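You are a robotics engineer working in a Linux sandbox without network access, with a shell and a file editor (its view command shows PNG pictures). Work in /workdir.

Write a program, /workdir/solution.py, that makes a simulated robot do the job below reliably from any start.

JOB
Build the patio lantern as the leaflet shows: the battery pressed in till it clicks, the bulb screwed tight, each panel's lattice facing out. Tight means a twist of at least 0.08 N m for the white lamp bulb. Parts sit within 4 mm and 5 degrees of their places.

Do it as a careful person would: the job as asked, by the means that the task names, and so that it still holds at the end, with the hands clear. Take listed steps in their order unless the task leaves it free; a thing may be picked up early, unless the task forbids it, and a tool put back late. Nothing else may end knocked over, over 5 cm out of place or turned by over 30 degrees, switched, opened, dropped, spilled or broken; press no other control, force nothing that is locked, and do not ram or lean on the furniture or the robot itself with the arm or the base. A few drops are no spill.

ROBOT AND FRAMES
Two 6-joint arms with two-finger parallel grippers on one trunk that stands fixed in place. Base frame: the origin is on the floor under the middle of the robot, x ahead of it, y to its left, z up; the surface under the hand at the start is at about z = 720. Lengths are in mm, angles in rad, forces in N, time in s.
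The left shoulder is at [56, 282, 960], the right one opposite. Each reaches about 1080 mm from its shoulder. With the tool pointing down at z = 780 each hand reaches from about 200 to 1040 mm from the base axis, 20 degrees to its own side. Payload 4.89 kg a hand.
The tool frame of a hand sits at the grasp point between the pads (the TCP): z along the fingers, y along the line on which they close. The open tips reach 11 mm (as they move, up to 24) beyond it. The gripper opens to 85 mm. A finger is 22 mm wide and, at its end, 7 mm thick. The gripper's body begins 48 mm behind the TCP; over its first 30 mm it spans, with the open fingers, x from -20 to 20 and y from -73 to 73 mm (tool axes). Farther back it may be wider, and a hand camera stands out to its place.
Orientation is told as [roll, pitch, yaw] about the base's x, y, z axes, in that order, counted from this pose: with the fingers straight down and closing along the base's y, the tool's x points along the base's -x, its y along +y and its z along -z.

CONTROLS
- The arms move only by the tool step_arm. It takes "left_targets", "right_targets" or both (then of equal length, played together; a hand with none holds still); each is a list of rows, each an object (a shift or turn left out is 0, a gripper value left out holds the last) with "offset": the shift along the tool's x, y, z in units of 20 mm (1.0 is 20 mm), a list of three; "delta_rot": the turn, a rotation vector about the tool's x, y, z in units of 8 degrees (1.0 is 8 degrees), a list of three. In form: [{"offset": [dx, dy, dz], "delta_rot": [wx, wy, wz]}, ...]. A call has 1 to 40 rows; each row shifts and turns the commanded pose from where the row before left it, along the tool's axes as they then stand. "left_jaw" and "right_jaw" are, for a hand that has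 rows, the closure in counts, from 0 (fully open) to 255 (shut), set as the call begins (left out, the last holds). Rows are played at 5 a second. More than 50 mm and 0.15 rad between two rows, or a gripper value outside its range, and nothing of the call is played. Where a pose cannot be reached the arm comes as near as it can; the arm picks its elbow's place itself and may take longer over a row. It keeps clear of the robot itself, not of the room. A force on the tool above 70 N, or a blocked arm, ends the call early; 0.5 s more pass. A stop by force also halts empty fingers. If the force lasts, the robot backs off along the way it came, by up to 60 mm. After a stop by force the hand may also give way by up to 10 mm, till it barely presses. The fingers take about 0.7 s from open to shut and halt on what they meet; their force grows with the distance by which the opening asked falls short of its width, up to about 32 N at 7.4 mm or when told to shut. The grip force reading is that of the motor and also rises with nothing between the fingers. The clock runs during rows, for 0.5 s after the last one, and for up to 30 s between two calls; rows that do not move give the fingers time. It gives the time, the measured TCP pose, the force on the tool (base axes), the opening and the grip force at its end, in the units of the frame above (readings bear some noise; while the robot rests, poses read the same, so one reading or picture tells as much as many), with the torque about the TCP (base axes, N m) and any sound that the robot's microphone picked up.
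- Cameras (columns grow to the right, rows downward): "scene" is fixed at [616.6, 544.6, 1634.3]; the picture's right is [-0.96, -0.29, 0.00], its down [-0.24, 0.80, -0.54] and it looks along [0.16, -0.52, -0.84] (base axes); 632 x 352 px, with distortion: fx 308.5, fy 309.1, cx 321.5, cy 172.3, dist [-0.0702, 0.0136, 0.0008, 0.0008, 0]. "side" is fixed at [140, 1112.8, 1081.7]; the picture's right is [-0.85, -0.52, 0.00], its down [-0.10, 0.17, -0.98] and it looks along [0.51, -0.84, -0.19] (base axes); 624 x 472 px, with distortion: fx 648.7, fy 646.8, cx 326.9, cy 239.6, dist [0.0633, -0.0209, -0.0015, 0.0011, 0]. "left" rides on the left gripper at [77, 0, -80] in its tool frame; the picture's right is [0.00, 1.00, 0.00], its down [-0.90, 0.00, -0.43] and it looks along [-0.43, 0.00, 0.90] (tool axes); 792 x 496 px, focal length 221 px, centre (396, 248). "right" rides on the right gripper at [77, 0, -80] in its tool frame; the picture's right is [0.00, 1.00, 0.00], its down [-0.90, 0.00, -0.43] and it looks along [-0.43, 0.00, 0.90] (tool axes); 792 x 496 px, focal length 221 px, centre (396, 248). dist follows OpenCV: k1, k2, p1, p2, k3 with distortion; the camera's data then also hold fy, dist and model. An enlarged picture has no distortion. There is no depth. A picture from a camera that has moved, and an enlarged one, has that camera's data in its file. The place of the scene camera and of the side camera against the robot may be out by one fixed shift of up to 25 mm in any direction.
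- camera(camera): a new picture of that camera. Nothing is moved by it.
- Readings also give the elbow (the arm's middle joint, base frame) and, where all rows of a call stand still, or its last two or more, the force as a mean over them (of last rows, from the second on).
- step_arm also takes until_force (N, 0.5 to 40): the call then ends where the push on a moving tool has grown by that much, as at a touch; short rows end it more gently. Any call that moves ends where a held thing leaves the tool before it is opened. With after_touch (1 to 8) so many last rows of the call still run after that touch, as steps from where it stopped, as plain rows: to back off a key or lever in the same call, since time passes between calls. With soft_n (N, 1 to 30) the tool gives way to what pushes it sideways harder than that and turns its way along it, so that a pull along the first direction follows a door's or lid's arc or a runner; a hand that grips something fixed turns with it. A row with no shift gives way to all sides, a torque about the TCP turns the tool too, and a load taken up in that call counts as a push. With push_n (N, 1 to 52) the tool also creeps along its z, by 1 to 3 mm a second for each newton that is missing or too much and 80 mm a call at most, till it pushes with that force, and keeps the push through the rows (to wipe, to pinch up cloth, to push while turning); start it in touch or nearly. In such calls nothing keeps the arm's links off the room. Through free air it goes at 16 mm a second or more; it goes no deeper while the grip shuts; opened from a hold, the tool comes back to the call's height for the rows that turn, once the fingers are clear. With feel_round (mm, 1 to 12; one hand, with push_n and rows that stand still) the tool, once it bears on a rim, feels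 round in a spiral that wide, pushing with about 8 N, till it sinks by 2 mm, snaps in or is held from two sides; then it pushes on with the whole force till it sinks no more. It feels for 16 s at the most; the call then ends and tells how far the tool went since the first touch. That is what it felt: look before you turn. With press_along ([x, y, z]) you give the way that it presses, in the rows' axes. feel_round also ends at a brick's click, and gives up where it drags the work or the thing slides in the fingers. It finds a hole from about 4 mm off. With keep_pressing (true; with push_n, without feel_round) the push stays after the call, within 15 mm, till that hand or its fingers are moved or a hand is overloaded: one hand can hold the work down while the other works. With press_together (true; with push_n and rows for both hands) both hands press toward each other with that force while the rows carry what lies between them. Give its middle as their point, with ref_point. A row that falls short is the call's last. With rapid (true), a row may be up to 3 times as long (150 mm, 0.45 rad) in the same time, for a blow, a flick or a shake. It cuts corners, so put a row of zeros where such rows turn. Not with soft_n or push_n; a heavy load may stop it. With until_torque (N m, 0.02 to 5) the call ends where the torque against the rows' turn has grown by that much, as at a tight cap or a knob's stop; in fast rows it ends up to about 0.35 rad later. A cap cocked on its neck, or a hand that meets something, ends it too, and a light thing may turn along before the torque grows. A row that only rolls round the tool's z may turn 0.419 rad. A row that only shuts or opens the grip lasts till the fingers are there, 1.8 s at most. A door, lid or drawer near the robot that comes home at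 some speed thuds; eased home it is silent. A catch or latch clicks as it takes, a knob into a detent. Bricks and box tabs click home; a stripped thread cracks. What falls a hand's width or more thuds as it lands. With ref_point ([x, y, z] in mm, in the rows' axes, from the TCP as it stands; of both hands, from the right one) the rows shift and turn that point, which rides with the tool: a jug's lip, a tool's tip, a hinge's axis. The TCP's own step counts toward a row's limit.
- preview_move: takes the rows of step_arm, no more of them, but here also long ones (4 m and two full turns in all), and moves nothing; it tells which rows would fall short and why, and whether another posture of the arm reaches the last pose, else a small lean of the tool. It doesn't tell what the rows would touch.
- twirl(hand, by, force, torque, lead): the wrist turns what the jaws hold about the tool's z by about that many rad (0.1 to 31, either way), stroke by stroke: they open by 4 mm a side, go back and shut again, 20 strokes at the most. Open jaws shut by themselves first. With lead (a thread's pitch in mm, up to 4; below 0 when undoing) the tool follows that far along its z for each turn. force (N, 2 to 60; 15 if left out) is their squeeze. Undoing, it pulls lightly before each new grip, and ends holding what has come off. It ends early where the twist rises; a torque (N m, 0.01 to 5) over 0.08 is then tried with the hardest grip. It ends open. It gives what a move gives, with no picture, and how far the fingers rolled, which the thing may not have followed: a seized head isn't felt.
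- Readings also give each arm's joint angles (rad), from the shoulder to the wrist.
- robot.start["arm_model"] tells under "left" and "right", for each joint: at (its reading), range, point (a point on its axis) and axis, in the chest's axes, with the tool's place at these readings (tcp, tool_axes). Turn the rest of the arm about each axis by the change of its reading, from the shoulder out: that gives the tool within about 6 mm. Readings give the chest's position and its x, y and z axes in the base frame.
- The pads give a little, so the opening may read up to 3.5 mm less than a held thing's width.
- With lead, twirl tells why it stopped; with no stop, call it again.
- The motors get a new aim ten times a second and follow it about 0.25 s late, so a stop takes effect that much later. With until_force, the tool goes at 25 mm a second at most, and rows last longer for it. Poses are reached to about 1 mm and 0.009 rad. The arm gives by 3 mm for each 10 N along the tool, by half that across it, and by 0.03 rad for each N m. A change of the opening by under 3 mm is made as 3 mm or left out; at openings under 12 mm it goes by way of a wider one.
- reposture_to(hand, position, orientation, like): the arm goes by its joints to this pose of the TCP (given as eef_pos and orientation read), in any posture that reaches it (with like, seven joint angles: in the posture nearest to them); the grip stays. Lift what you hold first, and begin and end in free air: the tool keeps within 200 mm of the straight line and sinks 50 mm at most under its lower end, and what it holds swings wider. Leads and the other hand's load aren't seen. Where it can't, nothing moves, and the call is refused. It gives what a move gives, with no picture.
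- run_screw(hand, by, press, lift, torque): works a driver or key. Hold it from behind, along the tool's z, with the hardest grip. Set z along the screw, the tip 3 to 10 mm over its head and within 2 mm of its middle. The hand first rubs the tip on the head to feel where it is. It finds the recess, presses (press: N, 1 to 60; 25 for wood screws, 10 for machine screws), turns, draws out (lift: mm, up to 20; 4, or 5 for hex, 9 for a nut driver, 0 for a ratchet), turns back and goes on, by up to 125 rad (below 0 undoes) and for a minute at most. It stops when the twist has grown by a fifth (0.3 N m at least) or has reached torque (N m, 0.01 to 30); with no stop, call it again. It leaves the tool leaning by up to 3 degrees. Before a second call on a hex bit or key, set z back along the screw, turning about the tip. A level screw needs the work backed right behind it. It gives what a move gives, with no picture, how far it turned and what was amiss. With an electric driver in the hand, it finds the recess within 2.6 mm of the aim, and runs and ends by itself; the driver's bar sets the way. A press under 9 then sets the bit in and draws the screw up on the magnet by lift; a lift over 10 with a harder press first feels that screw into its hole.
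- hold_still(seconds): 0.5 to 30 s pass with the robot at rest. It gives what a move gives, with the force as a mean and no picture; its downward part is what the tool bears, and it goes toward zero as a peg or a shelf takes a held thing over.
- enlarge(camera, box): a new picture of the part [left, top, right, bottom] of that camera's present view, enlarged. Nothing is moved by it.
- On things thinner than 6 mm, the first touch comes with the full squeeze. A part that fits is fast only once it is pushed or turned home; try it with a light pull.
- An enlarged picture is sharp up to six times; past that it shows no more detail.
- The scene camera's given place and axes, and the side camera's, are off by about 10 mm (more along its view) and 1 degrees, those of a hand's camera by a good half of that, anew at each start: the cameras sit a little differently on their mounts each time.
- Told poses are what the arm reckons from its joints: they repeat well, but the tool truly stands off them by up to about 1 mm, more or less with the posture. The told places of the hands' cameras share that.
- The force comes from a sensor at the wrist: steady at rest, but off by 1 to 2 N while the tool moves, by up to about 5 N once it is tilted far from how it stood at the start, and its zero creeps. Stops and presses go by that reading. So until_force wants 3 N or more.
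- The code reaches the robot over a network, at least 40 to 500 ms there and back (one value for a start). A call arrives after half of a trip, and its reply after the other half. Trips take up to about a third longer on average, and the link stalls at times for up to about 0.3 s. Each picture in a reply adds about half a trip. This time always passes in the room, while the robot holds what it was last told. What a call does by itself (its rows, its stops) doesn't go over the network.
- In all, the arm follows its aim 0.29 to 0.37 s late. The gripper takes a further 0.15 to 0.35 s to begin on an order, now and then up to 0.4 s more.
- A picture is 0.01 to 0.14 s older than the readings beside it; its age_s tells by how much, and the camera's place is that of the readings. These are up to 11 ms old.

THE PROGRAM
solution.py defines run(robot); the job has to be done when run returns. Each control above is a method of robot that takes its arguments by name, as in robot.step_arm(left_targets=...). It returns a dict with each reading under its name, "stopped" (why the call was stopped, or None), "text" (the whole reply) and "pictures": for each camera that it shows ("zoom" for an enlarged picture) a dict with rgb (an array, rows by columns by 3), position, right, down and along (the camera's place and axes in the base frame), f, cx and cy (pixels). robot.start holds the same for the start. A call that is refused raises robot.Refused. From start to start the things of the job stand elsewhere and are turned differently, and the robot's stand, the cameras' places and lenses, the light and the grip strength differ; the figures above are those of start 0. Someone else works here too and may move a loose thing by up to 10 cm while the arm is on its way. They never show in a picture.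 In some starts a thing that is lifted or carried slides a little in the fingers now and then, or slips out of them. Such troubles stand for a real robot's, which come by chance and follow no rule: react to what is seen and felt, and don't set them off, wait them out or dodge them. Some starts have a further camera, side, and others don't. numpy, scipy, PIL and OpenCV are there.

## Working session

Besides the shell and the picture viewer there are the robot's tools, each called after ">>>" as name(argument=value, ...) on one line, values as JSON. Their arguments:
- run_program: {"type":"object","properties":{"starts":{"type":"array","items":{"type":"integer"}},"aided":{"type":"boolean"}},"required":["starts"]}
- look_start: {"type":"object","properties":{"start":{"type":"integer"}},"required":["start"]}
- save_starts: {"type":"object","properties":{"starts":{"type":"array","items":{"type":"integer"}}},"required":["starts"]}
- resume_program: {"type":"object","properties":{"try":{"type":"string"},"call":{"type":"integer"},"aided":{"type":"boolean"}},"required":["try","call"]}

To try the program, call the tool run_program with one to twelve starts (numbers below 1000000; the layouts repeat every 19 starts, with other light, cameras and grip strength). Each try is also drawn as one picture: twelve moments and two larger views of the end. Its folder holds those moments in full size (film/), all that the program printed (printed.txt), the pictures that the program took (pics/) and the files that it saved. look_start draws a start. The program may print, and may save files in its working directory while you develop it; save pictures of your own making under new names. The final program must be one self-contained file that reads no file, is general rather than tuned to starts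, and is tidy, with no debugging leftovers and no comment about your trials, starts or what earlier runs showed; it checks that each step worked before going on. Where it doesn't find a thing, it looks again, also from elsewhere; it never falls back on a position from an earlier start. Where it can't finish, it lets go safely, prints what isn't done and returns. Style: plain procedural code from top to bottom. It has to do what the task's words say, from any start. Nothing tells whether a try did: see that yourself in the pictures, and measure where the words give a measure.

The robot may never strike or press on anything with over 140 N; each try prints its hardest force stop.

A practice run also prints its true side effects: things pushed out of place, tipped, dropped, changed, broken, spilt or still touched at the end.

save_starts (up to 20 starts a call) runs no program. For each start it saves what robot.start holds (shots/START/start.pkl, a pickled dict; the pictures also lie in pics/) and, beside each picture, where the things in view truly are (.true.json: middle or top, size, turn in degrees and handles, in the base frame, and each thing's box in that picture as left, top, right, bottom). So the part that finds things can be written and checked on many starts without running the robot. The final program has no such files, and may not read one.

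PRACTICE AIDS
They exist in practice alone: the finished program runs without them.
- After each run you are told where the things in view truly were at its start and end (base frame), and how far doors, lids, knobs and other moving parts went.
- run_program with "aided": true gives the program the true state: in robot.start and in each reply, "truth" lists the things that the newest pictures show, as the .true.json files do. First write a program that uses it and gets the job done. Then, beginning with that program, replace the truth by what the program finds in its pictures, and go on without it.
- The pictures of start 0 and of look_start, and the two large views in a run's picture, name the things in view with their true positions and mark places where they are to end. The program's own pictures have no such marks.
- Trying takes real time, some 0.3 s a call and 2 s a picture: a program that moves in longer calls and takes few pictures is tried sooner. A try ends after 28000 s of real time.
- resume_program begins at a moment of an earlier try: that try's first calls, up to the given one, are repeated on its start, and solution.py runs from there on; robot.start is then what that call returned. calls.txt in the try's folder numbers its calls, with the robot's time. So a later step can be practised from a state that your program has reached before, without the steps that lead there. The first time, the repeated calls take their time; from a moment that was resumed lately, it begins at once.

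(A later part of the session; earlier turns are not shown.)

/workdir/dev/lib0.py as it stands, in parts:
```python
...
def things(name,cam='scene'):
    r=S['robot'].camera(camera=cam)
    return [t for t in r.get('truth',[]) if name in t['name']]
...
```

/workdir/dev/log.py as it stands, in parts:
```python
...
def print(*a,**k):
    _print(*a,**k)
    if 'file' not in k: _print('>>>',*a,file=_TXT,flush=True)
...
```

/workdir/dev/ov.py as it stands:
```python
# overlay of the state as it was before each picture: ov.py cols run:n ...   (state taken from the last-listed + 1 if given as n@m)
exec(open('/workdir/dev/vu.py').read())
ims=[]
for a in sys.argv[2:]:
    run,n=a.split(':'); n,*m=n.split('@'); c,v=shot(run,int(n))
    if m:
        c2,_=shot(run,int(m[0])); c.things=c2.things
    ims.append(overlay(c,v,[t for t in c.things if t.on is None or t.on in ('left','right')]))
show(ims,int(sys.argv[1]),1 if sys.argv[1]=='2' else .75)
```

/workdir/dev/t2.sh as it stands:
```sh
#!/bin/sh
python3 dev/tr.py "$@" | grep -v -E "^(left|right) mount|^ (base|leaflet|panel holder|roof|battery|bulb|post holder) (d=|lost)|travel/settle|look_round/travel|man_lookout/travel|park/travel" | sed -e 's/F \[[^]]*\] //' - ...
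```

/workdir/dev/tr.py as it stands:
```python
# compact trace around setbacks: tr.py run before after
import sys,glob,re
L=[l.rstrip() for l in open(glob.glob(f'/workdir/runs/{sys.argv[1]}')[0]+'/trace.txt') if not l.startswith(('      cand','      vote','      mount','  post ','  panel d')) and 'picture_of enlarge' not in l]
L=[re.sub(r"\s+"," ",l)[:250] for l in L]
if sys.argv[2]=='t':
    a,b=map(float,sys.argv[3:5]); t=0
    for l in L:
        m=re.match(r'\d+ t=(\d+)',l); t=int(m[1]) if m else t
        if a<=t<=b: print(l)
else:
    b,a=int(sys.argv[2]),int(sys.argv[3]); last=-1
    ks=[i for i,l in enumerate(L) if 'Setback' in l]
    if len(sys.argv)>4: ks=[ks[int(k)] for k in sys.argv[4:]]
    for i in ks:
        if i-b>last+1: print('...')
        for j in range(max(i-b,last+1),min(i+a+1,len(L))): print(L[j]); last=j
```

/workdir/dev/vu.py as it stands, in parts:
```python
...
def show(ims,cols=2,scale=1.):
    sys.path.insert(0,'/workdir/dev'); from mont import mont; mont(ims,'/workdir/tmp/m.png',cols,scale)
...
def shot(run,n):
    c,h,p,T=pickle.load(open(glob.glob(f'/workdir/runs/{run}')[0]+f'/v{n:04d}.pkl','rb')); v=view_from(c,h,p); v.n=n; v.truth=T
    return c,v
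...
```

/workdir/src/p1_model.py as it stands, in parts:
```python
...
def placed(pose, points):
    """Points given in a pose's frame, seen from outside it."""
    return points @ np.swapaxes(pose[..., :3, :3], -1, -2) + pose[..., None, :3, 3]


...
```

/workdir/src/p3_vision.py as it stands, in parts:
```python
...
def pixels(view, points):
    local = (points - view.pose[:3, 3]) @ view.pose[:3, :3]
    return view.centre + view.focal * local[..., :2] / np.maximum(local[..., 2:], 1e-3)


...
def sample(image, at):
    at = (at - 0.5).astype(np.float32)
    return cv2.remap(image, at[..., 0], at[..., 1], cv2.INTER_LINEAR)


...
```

View /workdir/tmp/m.png

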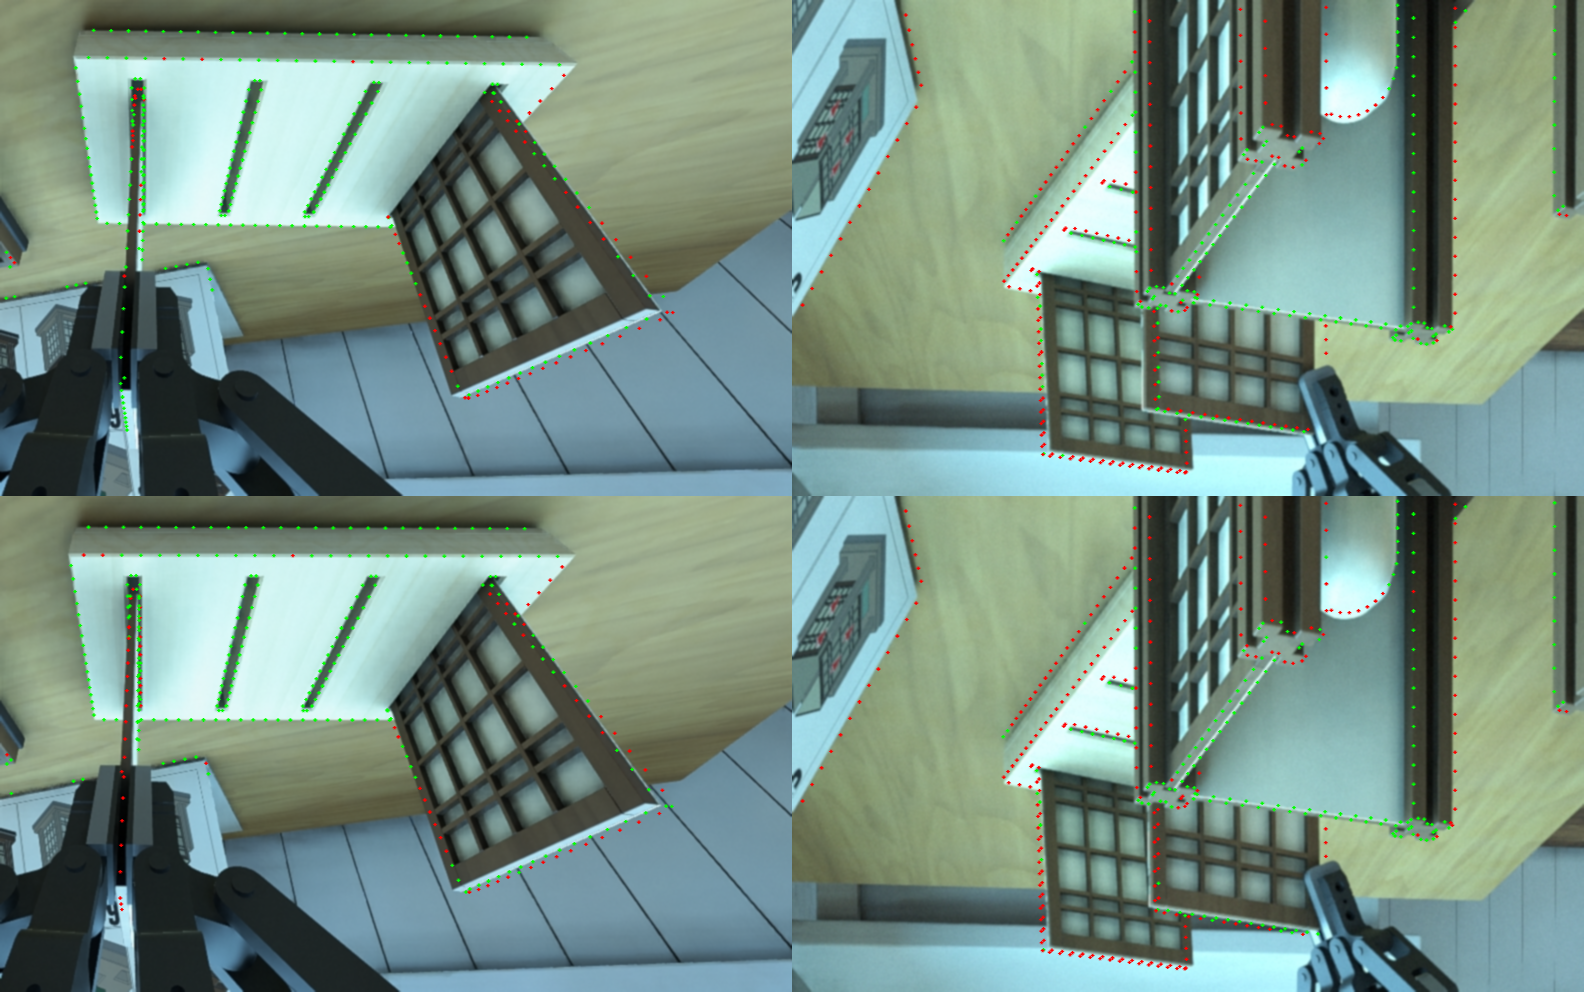

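```bash
cd /workdir && grep -n -E ">>>" runs/018_start15/trace.txt | head -16 | cut -c1-100; dev/t2.sh 018_start15 5 1 1 | tail -12;  dev/t2.sh 018_start15 22 3 6 | tail -26; dev/t2.sh 018_start15 8 3 8 | tail -12
```

```text
534:>>> DROP panel 60
537:>>> Setback: the panel slipped out of the fingers.
577:>>> Setback: the fingers met something on the way to the panel.
614:>>> Setback: the panel cannot be got hold of.
718:>>> Setback: the panel cannot be got hold of.
732:>>> DROP panel 40
735:>>> Setback: the panel slipped out of the fingers.
862:>>> DROP panel 45
865:>>> Setback: the panel slipped out of the fingers.
958:>>> Setback: the panel holder is not where it was.
1011:>>> DROP panel 50
1014:>>> Setback: the panel slipped out of the fingers.
1064:>>> Setback: the panel is not where it was.
1277:>>> Setback: the panel cannot be got hold of.
1279:>>> Setback: the panel cannot be got hold of.
1281:>>> Setback: the panel cannot be got hold of.
...
283 t=733 r pick_up/reach_for/travel 40 {'right_jaw': 170} [793.8 -18.9 954. ] o 27.9
284 t=737 r pick_up/reach_for/travel 16 {'right_jaw': 170} [823.7 -60. 940.6] o 27.9
285 t=745 r pick_up/reach_for/travel 7 {'until_force': 15} [823.6 -59.9 760.7] o 27.9
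286 t=747 r transfer/pick_up/glide 11 {'until_force': 8} [823. -55.4 761.5] o 27.9 ["STOP 4 the force on the tool changed by as much as was asked; the commanded pose now 
287 t=748 r transfer/pick_up/glide 2 [820.2 -48.4 761.9] o 27.9
>>> Setback: the fingers met something on the way to the panel.
288 t=749 r get_clear 2 [818.9 -44.6 795. ] o 27.9
...
 fit [442, 443] base 0.91 d=[-1.3 1.6 0.3] yaw=0.1 tilt=0.0/0
444 t=1146 l insert/line_up/glide 3 {'until_force': 5} [ 723.8 -126.9 1039.7] o 4.4 HELD panel d=[-0.1 -1. 10.8] tilt=2/0
 fit [445, 446] panel 0.92 d=[-0.8 0.9 -0.6] yaw=0.3 tilt=1.1/2
 fit [445, 446] base 0.85 d=[-1.1 1.2 0.3] yaw=0.0 tilt=0.0/0
447 t=1149 l insert/line_up/glide 4 {'until_force': 5} [ 723.8 -127.7 1050.5] o 4.4 HELD panel d=[-0.3 -1.5 0.3] tilt=1/0
 fit [448, 449] panel 0.95 d=[-1. 1. 0.9] yaw=0.7 tilt=1.2/1
 fit [448, 449] base 0.91 d=[-1.1 1.5 0.3] yaw=0.2 tilt=0.0/0
450 t=1151 l insert/line_up/glide 2 {'until_force': 5} [ 725.5 -126. 1049.8] o 4.4 HELD panel d=[-1.2 -0.7 0.4] tilt=1/0
 fit [451, 452] panel 0.97 d=[-1. 0.5 0.1] yaw=0.3 tilt=0.4/1
 fit [451, 452] base 0.93 d=[-1.4 1.3 0.4] yaw=0.1 tilt=0.0/0
453 t=1153 l insert/line_up/glide 2 {'until_force': 5} [ 726.7 -125.9 1049.7] o 4.4 HELD panel d=[-1.7 -0.8 0.3] tilt=1/0
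454 t=1156 l insert/lower_in/glide 9 {'until_force': 4} [ 726.3 -125.8 1031.5] o 4.4 HELD panel d=[-1.4 -0.8 1. ] tilt=1/0
455 t=1162 l insert/lower_in/glide 27 {'until_force': 8} [ 725.3 -127.5 903.7] o 4.4 HELD panel d=[-1.4 -0.1 0.2] tilt=0/0
456 t=1164 l install/let_go/set_jaws 2 {'left_jaw': 176} [ 725.4 -127.5 903.7] o 26.0
457 t=1166 l let_go/go/glide 6 [ 725.2 -129.2 950.5] o 26.0
458 t=1167 l go/settle/glide 2 [ 725.3 -127.5 948.3] o 26.0
 fit [459, 460] panel 1.00 d=[-1.1 1.4 -0.1] yaw=0.2 tilt=0.2/0
 fit [459, 460] base 0.92 d=[-1.2 1.3 0.2] yaw=0.2 tilt=0.1/0
461 t=1172 l pick_up/reach_for/travel 13 {'left_jaw': 170} [887.8 245.6 933.9] o 28.8
462 t=1174 l pick_up/reach_for/travel 3 {'until_force': 15} [887.7 245.9 909.8] o 28.8
 fit [464] panel holder 0.59 d=[ 0.1 1.1 -0.2] yaw=-0.1 tilt=0.0/0
>>> Setback: the panel holder is not where it was.
465 t=1176 l get_clear 2 [888.3 244.7 947.5] o 28.8
...
 fit [502] panel 0.94 d=[-0.6 1.9 -1.7] yaw=0.1 tilt=109.6/109
503 t=1265 l slide/go/glide 6 [897.9 302.5 780.4] o 56.1
504 t=1267 l recover_panel/slide/glide 12 {'until_force': 4} [898. 302.4 771.3] o 56.1 ["STOP 8 the force on the tool changed by as much as was asked; the commanded pose 
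505 t=1269 l install/recover_panel/slide 3 {'push_n': 7} [898.9 302.1 771.1] o 56.5
506 t=1276 l recover_panel/slide/glide 30 {'push_n': 7} [742.8 391.1 739.6] o 56.5
507 t=1278 l slide/go/glide 7 [741.6 391.9 806.9] o 56.1
508 t=1279 l go/settle/glide 2 [742.7 391.1 809.6] o 56.1
 fit [509] panel 0.22 d=[-86.3 33.6 -20.9] yaw=11.6 tilt=90.0/108
>>> Setback: the panel is not where it was.
510 t=1281 l get_clear 2 [742.9 391. 846.1] o 56.1
```

```bash
cd /workdir && sed -n 537,577p runs/018_start15/trace.txt | grep -v -E "mount|enlarge|vote|cand|^  (base|leaf|post|roof|batt|bulb|panel)" | sed 's/  */ /g' | cut -c1-190; ls runs/018_start15/v028*.pkl runs/018_start15/v029*.pkl runs/018_start15/v027*; grep -n "vote" runs/018_start15/trace.txt | sed -n 1,200p | awk '{print $3":"$4"="$5}' | tr '\n' ' '
```

```text
>>> Setback: the panel slipped out of the fingers.
272 t=691 r get_clear/set_jaws 2 {'right_jaw': 195} [801.9 86.8 921.9] F [ 0.6 -0.7 -0.1] o 19.9 
273 t=692 r get_clear 2 [802. 86.2 957.6] F [ 0.8 -0.7 -1.2] o 19.9 
274 t=699 r look_round/look_round/travel 33 [ 766.2 -14.7 1019.5] F [-0.2 -0.2 -1.5] o 19.9 
276 t=705 r look_round/look_round/travel 22 [ 674.9 89.1 1019.7] F [ 1.2 -0.8 0.1] o 19.9 
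278 t=711 r look_round/look_round/travel 24 [ 665.7 112.7 1019.1] F [ 2. -0.5 -0.2] o 19.9 
280 t=717 r look_round/look_round/travel 26 [ 730.8 29.7 1059.7] F [ 0.6 -0.9 -0.9] o 19.9 
 look_round panel None [812.6 133.7 751.4] [-2. -9.8 0.1] d=[ 0.5 -0.3 1.4] yaw=-179.7 tilt=89.2/89 cpu 7
283 t=733 r pick_up/reach_for/travel 40 {'right_jaw': 170} [793.8 -18.9 954. ] F [-0.4 -2.3 -3. ] o 27.9 
284 t=737 r pick_up/reach_for/travel 16 {'right_jaw': 170} [823.7 -60. 940.6] F [-1. -2.4 -4.2] o 27.9 
285 t=745 r pick_up/reach_for/travel 7 {'until_force': 15} [823.6 -59.9 760.7] F [-0.7 -2.1 -3.2] o 27.9 
286 t=747 r transfer/pick_up/glide 11 {'until_force': 8} [823. -55.4 761.5] F [-0.2 -5.7 -3.1] o 27.9 ["stopped in row 4 (right hand): the force on the tool changed by as much as was asked; 
287 t=748 r transfer/pick_up/glide 2 [820.2 -48.4 761.9] F [ 2.6 -14.3 -2. ] o 27.9 
>>> Setback: the fingers met something on the way to the panel.
runs/018_start15/v0275.pkl
runs/018_start15/v0277.pkl
runs/018_start15/v0279.pkl
runs/018_start15/v0281.pkl
runs/018_start15/v0282.pkl
runs/018_start15/v0293.pkl
runs/018_start15/v0295.pkl
runs/018_start15/v0297.pkl
runs/018_start15/v0299.pkl
49:11=0 46:11=0 47:11=1.0 49:12=0 46:12=0 47:12=1.0 49:13=0 46:13=0 47:13=1.0 49:14=1.0 46:14=1.0 47:14=1.0 275:11=1.0 277:11=1.0 279:11=1.0 281:11=1.0 282:11=1.0 293:11=-1.0 295:11=-1.0 297:11=-1.0 299:11=0 300:11=-1.0 319:12=0 315:12=0 316:12=1.0 319:13=0 315:13=0 316:13=1.0 319:14=1.0 315:14=1.0 316:14=1.0 325:11=-1.0 327:11=-1.0 328:11=-1.0 345:12=1.0 347:12=1.0 349:12=1.0 351:12=1.0 352:12=1.0 365:12=0 366:12=1.0 368:12=0 369:12=1.0 392:12=0 393:12=1.0 395:12=0 396:12=1.0 402:12=0 403:12=1.0 422:13=1.0 424:13=1.0 426:13=1.0 429:13=0 430:13=0 442:13=0 443:13=1.0 445:13=0 446:13=1.0 448:13=0 449:13=1.0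 451:13=0 452:13=1.0 459:13=0 460:13=1.0 472:14=1.0 470:14=1.0 471:14=1.0 489:14=-1.0 493:14=-1.0 495:14=-1.0 497:14=-1.0 498:14=-1.0 525:12=1.0 523:12=1.0 524:12=1.0 525:13=0 523:13=1.0 524:13=0 532:14=-1.0 534:14=-1.0 536:14=-1.0 538:14=-1.0 539:14=-1.0 553:14=0 554:14=1.0 556:14=0 557:14=1.0 580:14=0 581:14=1.0 583:14=0 584:14=1.0 590:14=0 591:14=1.0 594:11=-1.0 596:11=-1.0 598:11=-1.0 599:11=-1.0 615:12=1.0 613:12=1.0 614:12=1.0 615:13=0 613:13=1.0 614:13=0 615:14=1.0 613:14=1.0 614:14=1.0 622:11=-1.0 624:11=-1.0 625:11=-1.0 642:12=1.0 640:12=1.0 641:12=1.0 642:13=0 640:13=1.0 641:13=0 642:14=1.0 640:14=1.0 641:14=1.0 649:11=-1.0 651:11=-1.0 652:11=-1.0 667:12=1.0 665:12=1.0 666:12=1.0 667:13=0 665:13=1.0 666:13=0 667:14=1.0 665:14=1.0 666:14=1.0 673:11=-1.0 675:11=-1.0 676:11=-1.0 
```

View /workdir/runs/018_start15/film.png

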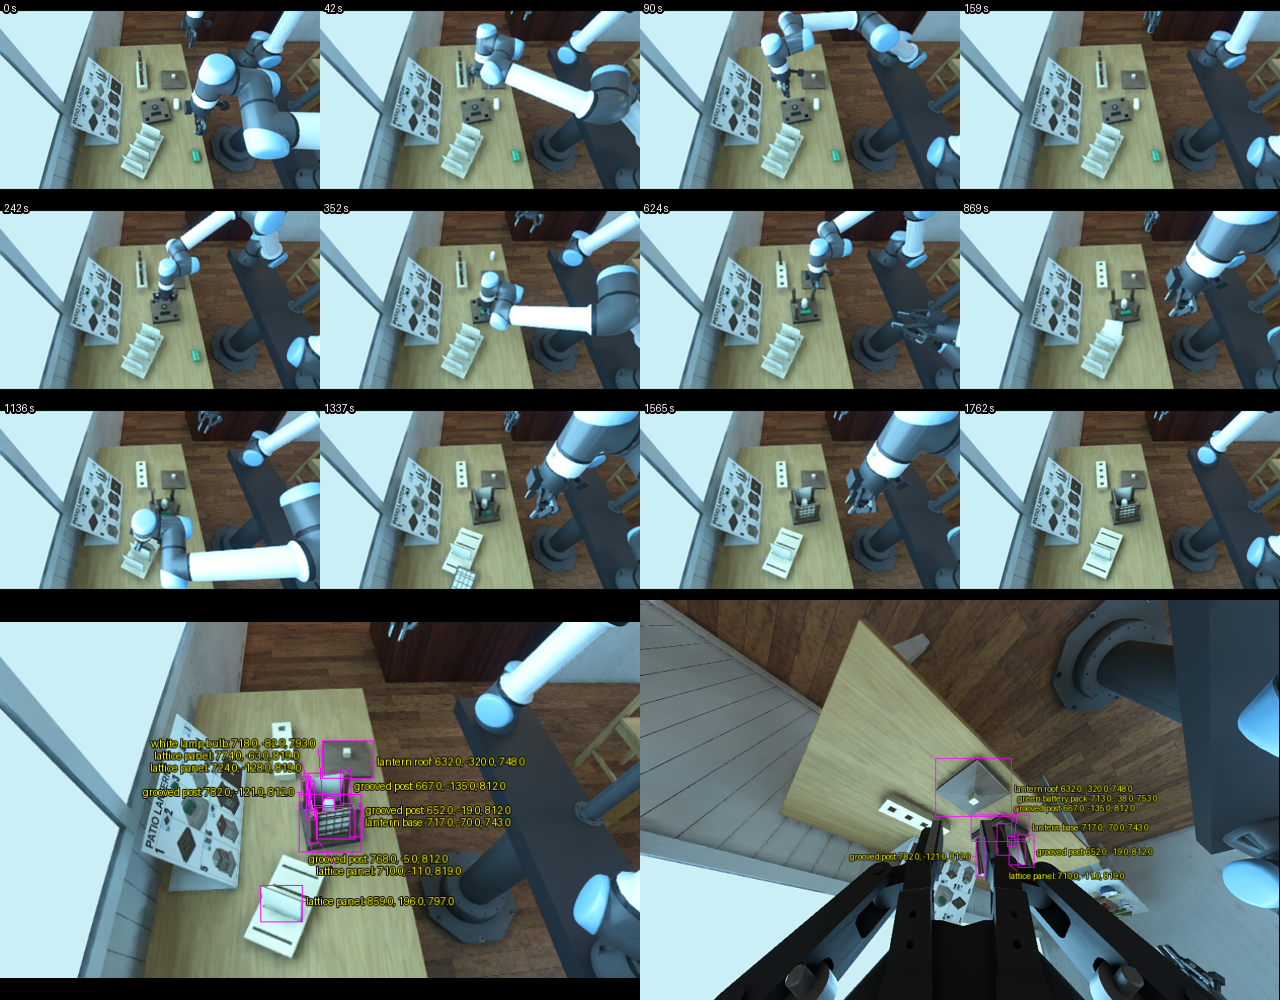

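```bash
cd /workdir && grep -E "fit \[(58[0-9]|590|55[0-9])" runs/018_start15/trace.txt | grep panel | cut -c1-120; cat > dev/t_face.py <<'E'
exec(open('/workdir/dev/vu.py').read())
ims=[]
for run,n,m,num in (('018_start15',390+3,395,12),('018_start15',581,583,14),('018_start15',591,594,14),('018_start14',456,460,14),('018_start14',389-1,392,12),('018_start15',498,502,14)):
    try:
        c,v=shot(run,n); c2,_=shot(run,m)
    except Exception as e: print(e); continue
    t=c2.things[num]
    g=np.stack(np.meshgrid(np.arange(-60,60,.25),np.arange(150,-10,-.25)),-1)
    pts=np.dstack([g[...,0],np.full(g.shape[:2],-2.15),g[...,1]])
    im=sample(v.rgb,pixels(v,placed(t.pose,pts.reshape(-1,3))).reshape(*g.shape[:2],2))
    ims.append(np.clip(im*1.3,0,255).astype(np.uint8))
show(ims,3,.8)
E
python3 dev/t_face.py
```

```text
      fit [553, 554] panel 0.93 d=[ 1.4  0.9 -0.6] yaw=82.8 tilt=2.9/178
      fit [553, 554] panel holder 0.87 d=[ 0.9  0.7 -0.4] yaw=-0.0 tilt=0.0/0
      fit [556, 557] panel 0.98 d=[ 1.1  0.9 -1.6] yaw=-113.6 tilt=0.7/179
      fit [556, 557] panel holder 0.81 d=[ 0.7  0.8 -0.4] yaw=-0.3 tilt=0.0/0
      fit [580, 581] panel 0.95 d=[-0.1  1.6  0.2] yaw=-15.9 tilt=0.6/179
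      fit [583, 584] panel 0.97 d=[-1.   1.5  0.8] yaw=-22.4 tilt=0.3/180
      fit [590, 591] panel 0.91 d=[-1.1  0.9  0.8] yaw=-20.6 tilt=0.3/180
[Errno 2] No such file or directory: '/workdir/runs/018_start14/v0392.pkl'
```

View /workdir/tmp/m.png

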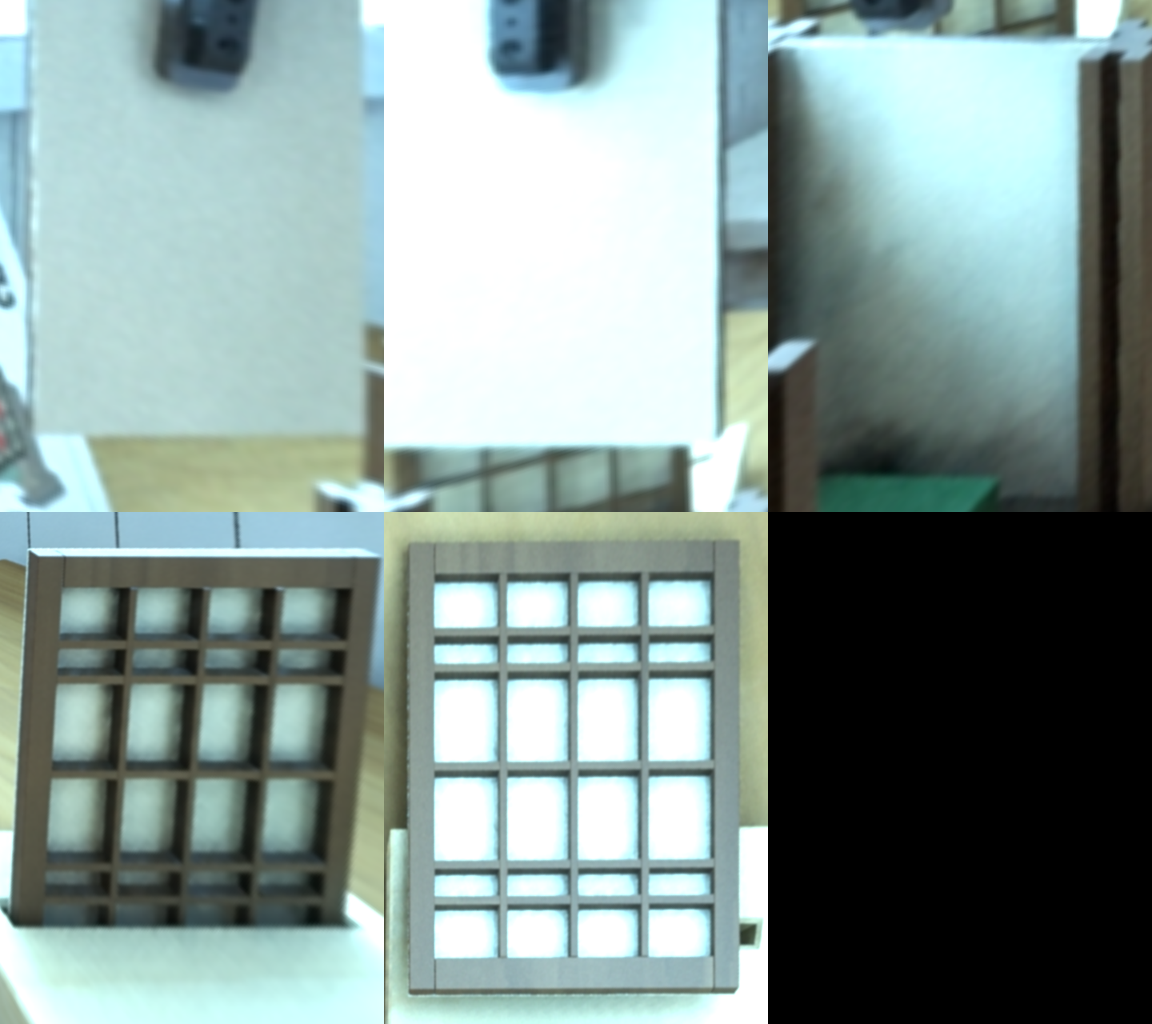

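```bash
cd /workdir && ls runs/018_start16/v0*.pkl | tail -48 | sed 's/.*v0//;s/.pkl//' | tr '\n' ' '; echo; grep -n -E "look_round panel|vote" runs/018_start16/trace.txt | cut -c1-70 | tail -32 | head -8; ls runs/018_start7/v0*.pkl | tail -90 | sed 's/.*v0//;s/.pkl//' | tr '\n' ' '; grep -n -B6 -E "look_round panel" runs/018_start7/trace.txt | grep -E "vote|look_round panel" | cut -c1-110 | awk '{printf "%s | ", $0} /look_round/{print ""}' | sed 's/  */ /g'
```

```text
325 329 330 331 332 333 334 337 339 341 343 344 348 350 361 363 365 367 368 372 374 375 379 380 381 382 383 384 387 389 391 393 394 399 411 413 414 417 418 419 420 421 422 425 427 429 431 432 
718:      vote 339 11 1.0
719:      vote 341 11 1.0
720:      vote 343 11 1.0
721:      vote 344 11 1.0
722:      look_round panel None [887.3  91.  753.7] [ 3.4 -9.1 -2.2] d
771:      vote 361 12 1.0
772:      vote 363 12 1.0
773:      vote 365 12 1.0
375 376 380 382 384 386 387 392 403 404 406 407 411 412 416 417 420 422 424 426 427 431 433 435 437 438 442 443 444 445 446 447 452 454 456 458 459 464 477 480 482 484 485 489 490 491 492 493 494 497 499 501 503 504 515 516 518 519 521 522 532 534 542 543 545 546 550 551 553 554 556 557 561 562 565 566 568 569 573 574 580 581 583 584 587 588 590 591 593 594 671- vote 349 12 1.0 | 672- vote 351 12 1.0 | 673- vote 353 12 1.0 | 674- vote 355 12 1.0 | 675- vote 356 12 1.0 | 676: look_round panel None [674.8 309.1 756.4] [ 9.6 2.7 -0.8] d=[ -1.5 -2. -46.1] yaw=90.5 tilt=94.5/ | 
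781- vote 380 12 1.0 | 782- vote 382 12 1.0 | 783- vote 384 12 0 | 784- vote 386 12 1.0 | 785- vote 387 12 1.0 | 786: look_round panel None [669.8 354.8 748.9] [9.7 2.5 0.3] d=[ 9. -15.8 -46. ] yaw=89.4 tilt=88.3/4 c | 
862- vote 420 13 -1.0 | 863- vote 422 13 -1.0 | 864- vote 424 13 -1.0 | 865- vote 426 13 0 | 866- vote 427 13 0 | 867: look_round panel None [928.4 190.1 727.6] [ 4.9 -0.1 8.7] d=[181.4 46.2 12.2] yaw=114.4 tilt=29.3 | 
969- vote 452 13 -1.0 | 970- vote 454 13 -1.0 | 971- vote 456 13 -1.0 | 972- vote 458 13 -1.0 | 973- vote 459 13 -1.0 | 974: look_round panel None [921.9 -10.2 726.7] [ 5. -0.1 8.6] d=[124.8 -53.2 -32.2] yaw=-179.6 tilt=30. | 
1125- vote 497 14 1.0 | 1126- vote 499 14 1.0 | 1127- vote 501 14 1.0 | 1128- vote 503 14 1.0 | 1129- vote 504 14 1.0 | 1130: look_round panel None [800.8 177.1 767. ] [ 6.7 7.1 -2.3] d=[ 1.1 -0.6 0.3] yaw=-176.2 tilt=103.1 | 
```

```bash
cd /workdir && python3 dev/ov.py 3 018_start16:339@344 018_start16:343@344 018_start16:363@368 018_start7:351@356 018_start7:355@356 018_start7:422@427 018_start7:499@504 018_start7:503@504 018_start7:594
```

```text
(no output)
```

View /workdir/tmp/m.png

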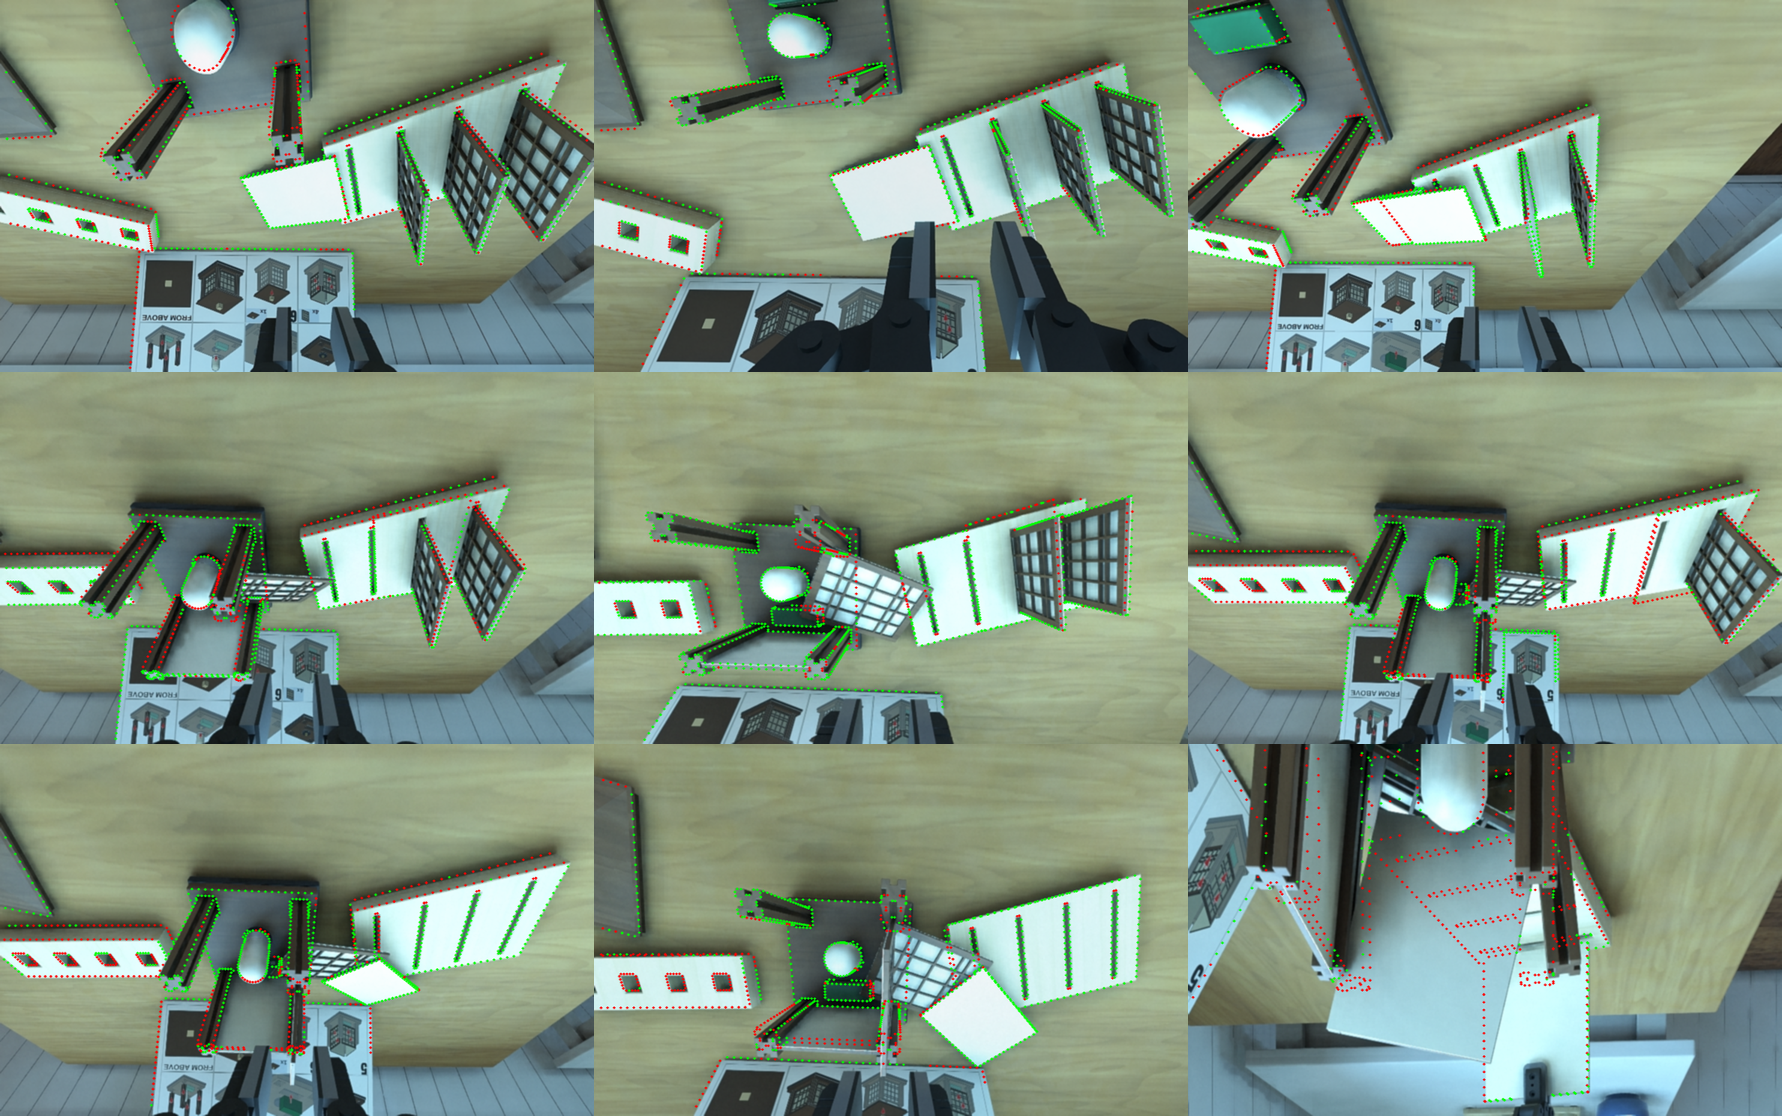

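```bash
cd /workdir && echo 17; dev/t2.sh 018_start17 17 0 2 | cut -c1-150; echo 7; dev/t2.sh 018_start7 16 0 0 | cut -c1-150; echo 18;  dev/t2.sh 018_start18 4 8 0 | cut -c1-150; echo 23;  dev/t2.sh 018_start23 4 24 2 | cut -c1-150
```

```text
17
...
471 t=1020 r insert/carry/travel 11 [770.6 -8.8 969. ] o 24.1 HELD roof d=[ 0.4 -0.7 -0.3] tilt=0/0
472 t=1023 l insert/post_watcher/travel 12 [ 530.2 231.6 1130.4] o 25.9
 fit [473, 474] roof 0.99 d=[-0.3 -0.6 -0.5] yaw=0.1 tilt=0.4/0
 fit [473, 474] base 0.99 d=[ 0.6 -1.1 -0.2] yaw=0.1 tilt=0.0/0
475 t=1026 r insert/line_up/glide 5 {'until_force': 5} [772.6 -7.8 953.6] o 24.1 HELD roof d=[-0.1 0.2 -0.9] tilt=0/0
 fit [476, 477] roof 0.87 d=[-0.2 -0.1 -1. ] yaw=0.1 tilt=0.3/0
 fit [476, 477] base 0.98 d=[ 0. -4.3 -0.3] yaw=-0.1 tilt=0.0/0
478 t=1027 r insert/line_up/glide 2 {'until_force': 5} [771.2 -11. 954.3] o 24.1 HELD roof d=[-0.5 0. -0.3] tilt=0/0
 fit [479, 480] roof 0.94 d=[-0.1 0. -0.5] yaw=0.1 tilt=0.4/0
 fit [479, 480] base 0.96 d=[ 1.1 -1.6 -0.7] yaw=0.1 tilt=0.0/0
481 t=1029 r insert/line_up/glide 2 {'until_force': 5} [773. -8. 953.2] o 24.1 HELD roof d=[ 0.7 0.3 -0.6] tilt=0/0
 fit [482, 483] roof 0.83 d=[ 0.2 0. -0.6] yaw=0.1 tilt=0.3/0
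 fit [482, 483] base 0.98 d=[ 0.4 -4.6 -0.7] yaw=-0.1 tilt=0.0/0
484 t=1031 r insert/line_up/glide 2 {'until_force': 5} [771.7 -11.5 954.1] o 24.1 HELD roof d=[-0.4 -0.7 -0.7] tilt=0/0
 fit [485, 486] roof 0.94 d=[ 0.1 -0.2 -0.4] yaw=-0.4 tilt=0.5/0
 fit [485, 486] base 0.95 d=[ 1.6 -2.1 -0.9] yaw=0.1 tilt=0.0/0
487 t=1033 r insert/line_up/glide 2 {'until_force': 5} [773.1 -8.7 952.9] o 24.1 HELD roof d=[-0.3 0.5 -0.6] tilt=0/0
>>> Setback: the roof could not be lined up.
7
...
 fit [164, 165] bulb 0.91 d=[-0.1 0. 1.4] yaw=0.0 tilt=0.1/0
 fit [164, 165] base 0.94 d=[0.8 0. 0.9] yaw=-0.4 tilt=0.1/0
166 t=389 l insert/line_up/glide 5 {'until_force': 5} [758.4 43.4 831.9] o 35.9 HELD bulb d=[-0.2 0.3 1.1] tilt=0/0
 fit [167, 168] bulb 0.80 d=[-1.4 -1.9 4.2] yaw=0.0 tilt=2.7/0
 fit [167, 168] base 0.94 d=[0.9 0. 1.1] yaw=-0.4 tilt=0.1/0
169 t=391 l insert/line_up/glide 2 {'until_force': 5} [760.4 46.9 830.3] o 35.9 HELD bulb d=[-1.6 -0. 4.6] tilt=3/0
 fit [170, 171] bulb 0.90 d=[ 0.4 -0.2 2.2] yaw=-0.0 tilt=2.2/3
 fit [170, 171] base 0.95 d=[0.9 0.1 1.2] yaw=-0.3 tilt=0.1/0
172 t=392 l insert/line_up/glide 2 {'until_force': 5} [758.2 43.9 831.1] o 35.9 HELD bulb d=[-1. 1.2 1.9] tilt=0/0
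 fit [173, 174] bulb 0.76 d=[-1. -2.6 5.2] yaw=0.0 tilt=3.3/0
 fit [173, 174] base 0.94 d=[ 1. -0. 1.] yaw=-0.3 tilt=0.1/0
175 t=394 l insert/line_up/glide 3 {'until_force': 5} [761.3 47.7 828.1] o 35.9 HELD bulb d=[-3.3 0.1 5.3] tilt=4/0
 fit [176, 177] bulb 0.88 d=[-0.1 -0.5 2.3] yaw=-0.0 tilt=3.3/4
 fit [176, 177] base 0.95 d=[ 0.8 -0. 1.3] yaw=-0.4 tilt=0.2/0
178 t=396 l insert/line_up/glide 3 {'until_force': 5} [758.1 44.3 832.1] o 35.9 HELD bulb d=[-1.2 -0.1 2.2] tilt=0/0
>>> Setback: the bulb could not be lined up.
18
...
265 t=697 l reach_for/go/glide 2 [868.8 187.9 896.3] o 28.8
266 t=700 l install/pick_up/glide 7 {'until_force': 8} [867.9 189.8 860.2] o 28.8
267 t=701 l close_on/close_on/set_jaws 2 {'left_jaw': 255} [867.9 189.8 860.3] o 4.4
268 t=704 l pick_up/go/glide 7 [868.3 186.7 910.9] o 4.4 HELD panel d=[-1.3 1.7 -0.5] tilt=3/3
>>> Setback: there is no clear way for the panel.
269 t=705 l get_clear 2 [869. 187.1 946.8] o 4.4 HELD panel d=[-0.5 1.4 -0.5] tilt=3/3
270 t=707 l insert/carry/travel 4 [ 834.7 196.6 1054.3] o 4.4 HELD panel d=[-0.8 1.9 -1. ] tilt=3/3
271 t=708 l insert/carry/travel 2 [ 848. 203.1 1045.3] o 4.4 HELD panel d=[-0.6 1.6 -0.1] tilt=0/0
272 t=715 l insert/carry/travel 7 {'until_force': 15} [866.2 197.4 900.9] o 4.4 HELD panel d=[-1.3 1.1 -0.6] tilt=0/0
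273 t=719 r insert/post_watcher/travel 15 [ 761.7 -207.3 1129.7] o 42.1
 fit [274, 275] panel 0.84 d=[-3.3 -2.8 0.9] yaw=0.9 tilt=0.4/0
 fit [274, 275] panel holder 0.85 d=[-1.9 -1.5 -0.9] yaw=0.2 tilt=0.0/0
276 t=722 l insert/line_up/glide 5 {'until_force': 5} [868.3 198.2 883.8] o 4.4 HELD panel d=[-3.8 1.9 0.2] tilt=1/0
23
...
161 t=412 l set_down/carry/travel 10 [615.1 373.4 899.9] o 60.1 HELD battery d=[ 2.9 0.3 -1.5] tilt=51/51
>>> DROP battery 0.5
162 t=414 l set_down/carry/travel 3 {'left_jaw': 47} [615. 373.4 899.8] o 69.3 HELD battery d=[ 68.4 -76.9 153.3] tilt=90/51 ['heard: thud']
163 t=416 l set_down/carry/travel 4 {'left_jaw': 255} [615. 373.4 899.8] o 0.0 HELD battery d=[ 68.4 -76.9 153.3] tilt=90/51
>>> Setback: the battery slipped out of the fingers.
164 t=418 l get_clear/set_jaws 2 {'left_jaw': 195} [615. 373.4 899.8] o 20.1
165 t=420 l get_clear 2 [615.7 373.7 935. ] o 20.1
 look_round roof None [ 667. -390. 719.9] [-0. -0. 10.] d=[ 0.9 -0. -0.1] yaw=0.0 tilt=0.1/0 cpu 6
 look_round bulb lost [961.8 582.3 738. ] [-5.9 -8.1 -0. ] d=[848.1 7.3 721. ] yaw=-88.9 tilt=90.0/92 cpu 5
```

```bash
cd /workdir && dev/t2.sh 018_start23 t 420 900 | grep -v "^ panel" | head -30 | cut -c1-150; grep -E "^  battery|table" runs/018_start23/trace.txt | cut -c1-150 | tail -5; python3 dev/ov.py 2 018_start17:476@479 018_start17:477@479 018_start7:167@170 018_start7:168@170
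```

```text
165 t=420 l get_clear 2 [615.7 373.7 935. ] o 20.1
 look_round roof None [ 667. -390. 719.9] [-0. -0. 10.] d=[ 0.9 -0. -0.1] yaw=0.0 tilt=0.1/0 cpu 6
 look_round bulb lost [961.8 582.3 738. ] [-5.9 -8.1 -0. ] d=[848.1 7.3 721. ] yaw=-88.9 tilt=90.0/92 cpu 5
 look_round battery lost [615.8 389. 739.1] [-4.1 -6.7 6.2] d=[70.5 74. 19.3] yaw=63.7 tilt=51.4/90 cpu 4
>>> Setback: the battery could not be stood up.
209 t=564 l get_clear 2 [ 620.4 200.4 1265.6] o 20.1
>>> Setback: the battery could not be stood up.
210 t=566 l get_clear 2 [ 619.6 200.5 1301.3] o 20.1
>>> Setback: the battery could not be stood up.
211 t=567 l get_clear 2 [ 619.5 200.5 1337.4] o 20.1
 look_round roof None [ 666.8 -389.9 720. ] [-0. -0. 10.] d=[ 0.8 0.1 -0. ] yaw=0.0 tilt=0.2/0 cpu 7
 look_round bulb lost [535.4 273.2 738. ] [ 0.9 10. 0. ] d=[ 446.8 -235. 721. ] yaw=121.8 tilt=90.0/92 cpu 6
>>> Setback: there is no place for the base from which the lantern can be built.
239 t=680 l get_clear 2 [ 620.3 200. 1265.9] o 20.1
>>> Setback: there is no place for the base from which the lantern can be built.
240 t=696 l get_clear 2 [ 620.2 200. 1301.9] o 20.1
>>> Setback: there is no place for the base from which the lantern can be built.
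241 t=712 l get_clear 2 [ 620.1 200.1 1337.8] o 20.1
 look_round roof None [ 666.9 -390. 719.9] [-0. -0. 10.] d=[ 0.9 -0. -0.2] yaw=0.0 tilt=0.1/0 cpu 7
 look_round bulb lost [535.1 273.1 738. ] [ 0.9 10. 0. ] d=[ 446.5 -235.1 721. ] yaw=121.7 tilt=90.0/92 cpu 6
>>> Setback: there is no place for the base from which the lantern can be built.
271 t=820 l get_clear 2 [ 620.4 199.7 1265.8] o 20.1
>>> Not fitted: battery, bulb, post, post, post, post, panel, panel, panel, panel, roof.
  battery lost
  battery lost
  battery lost
  battery lost
  battery lost
```

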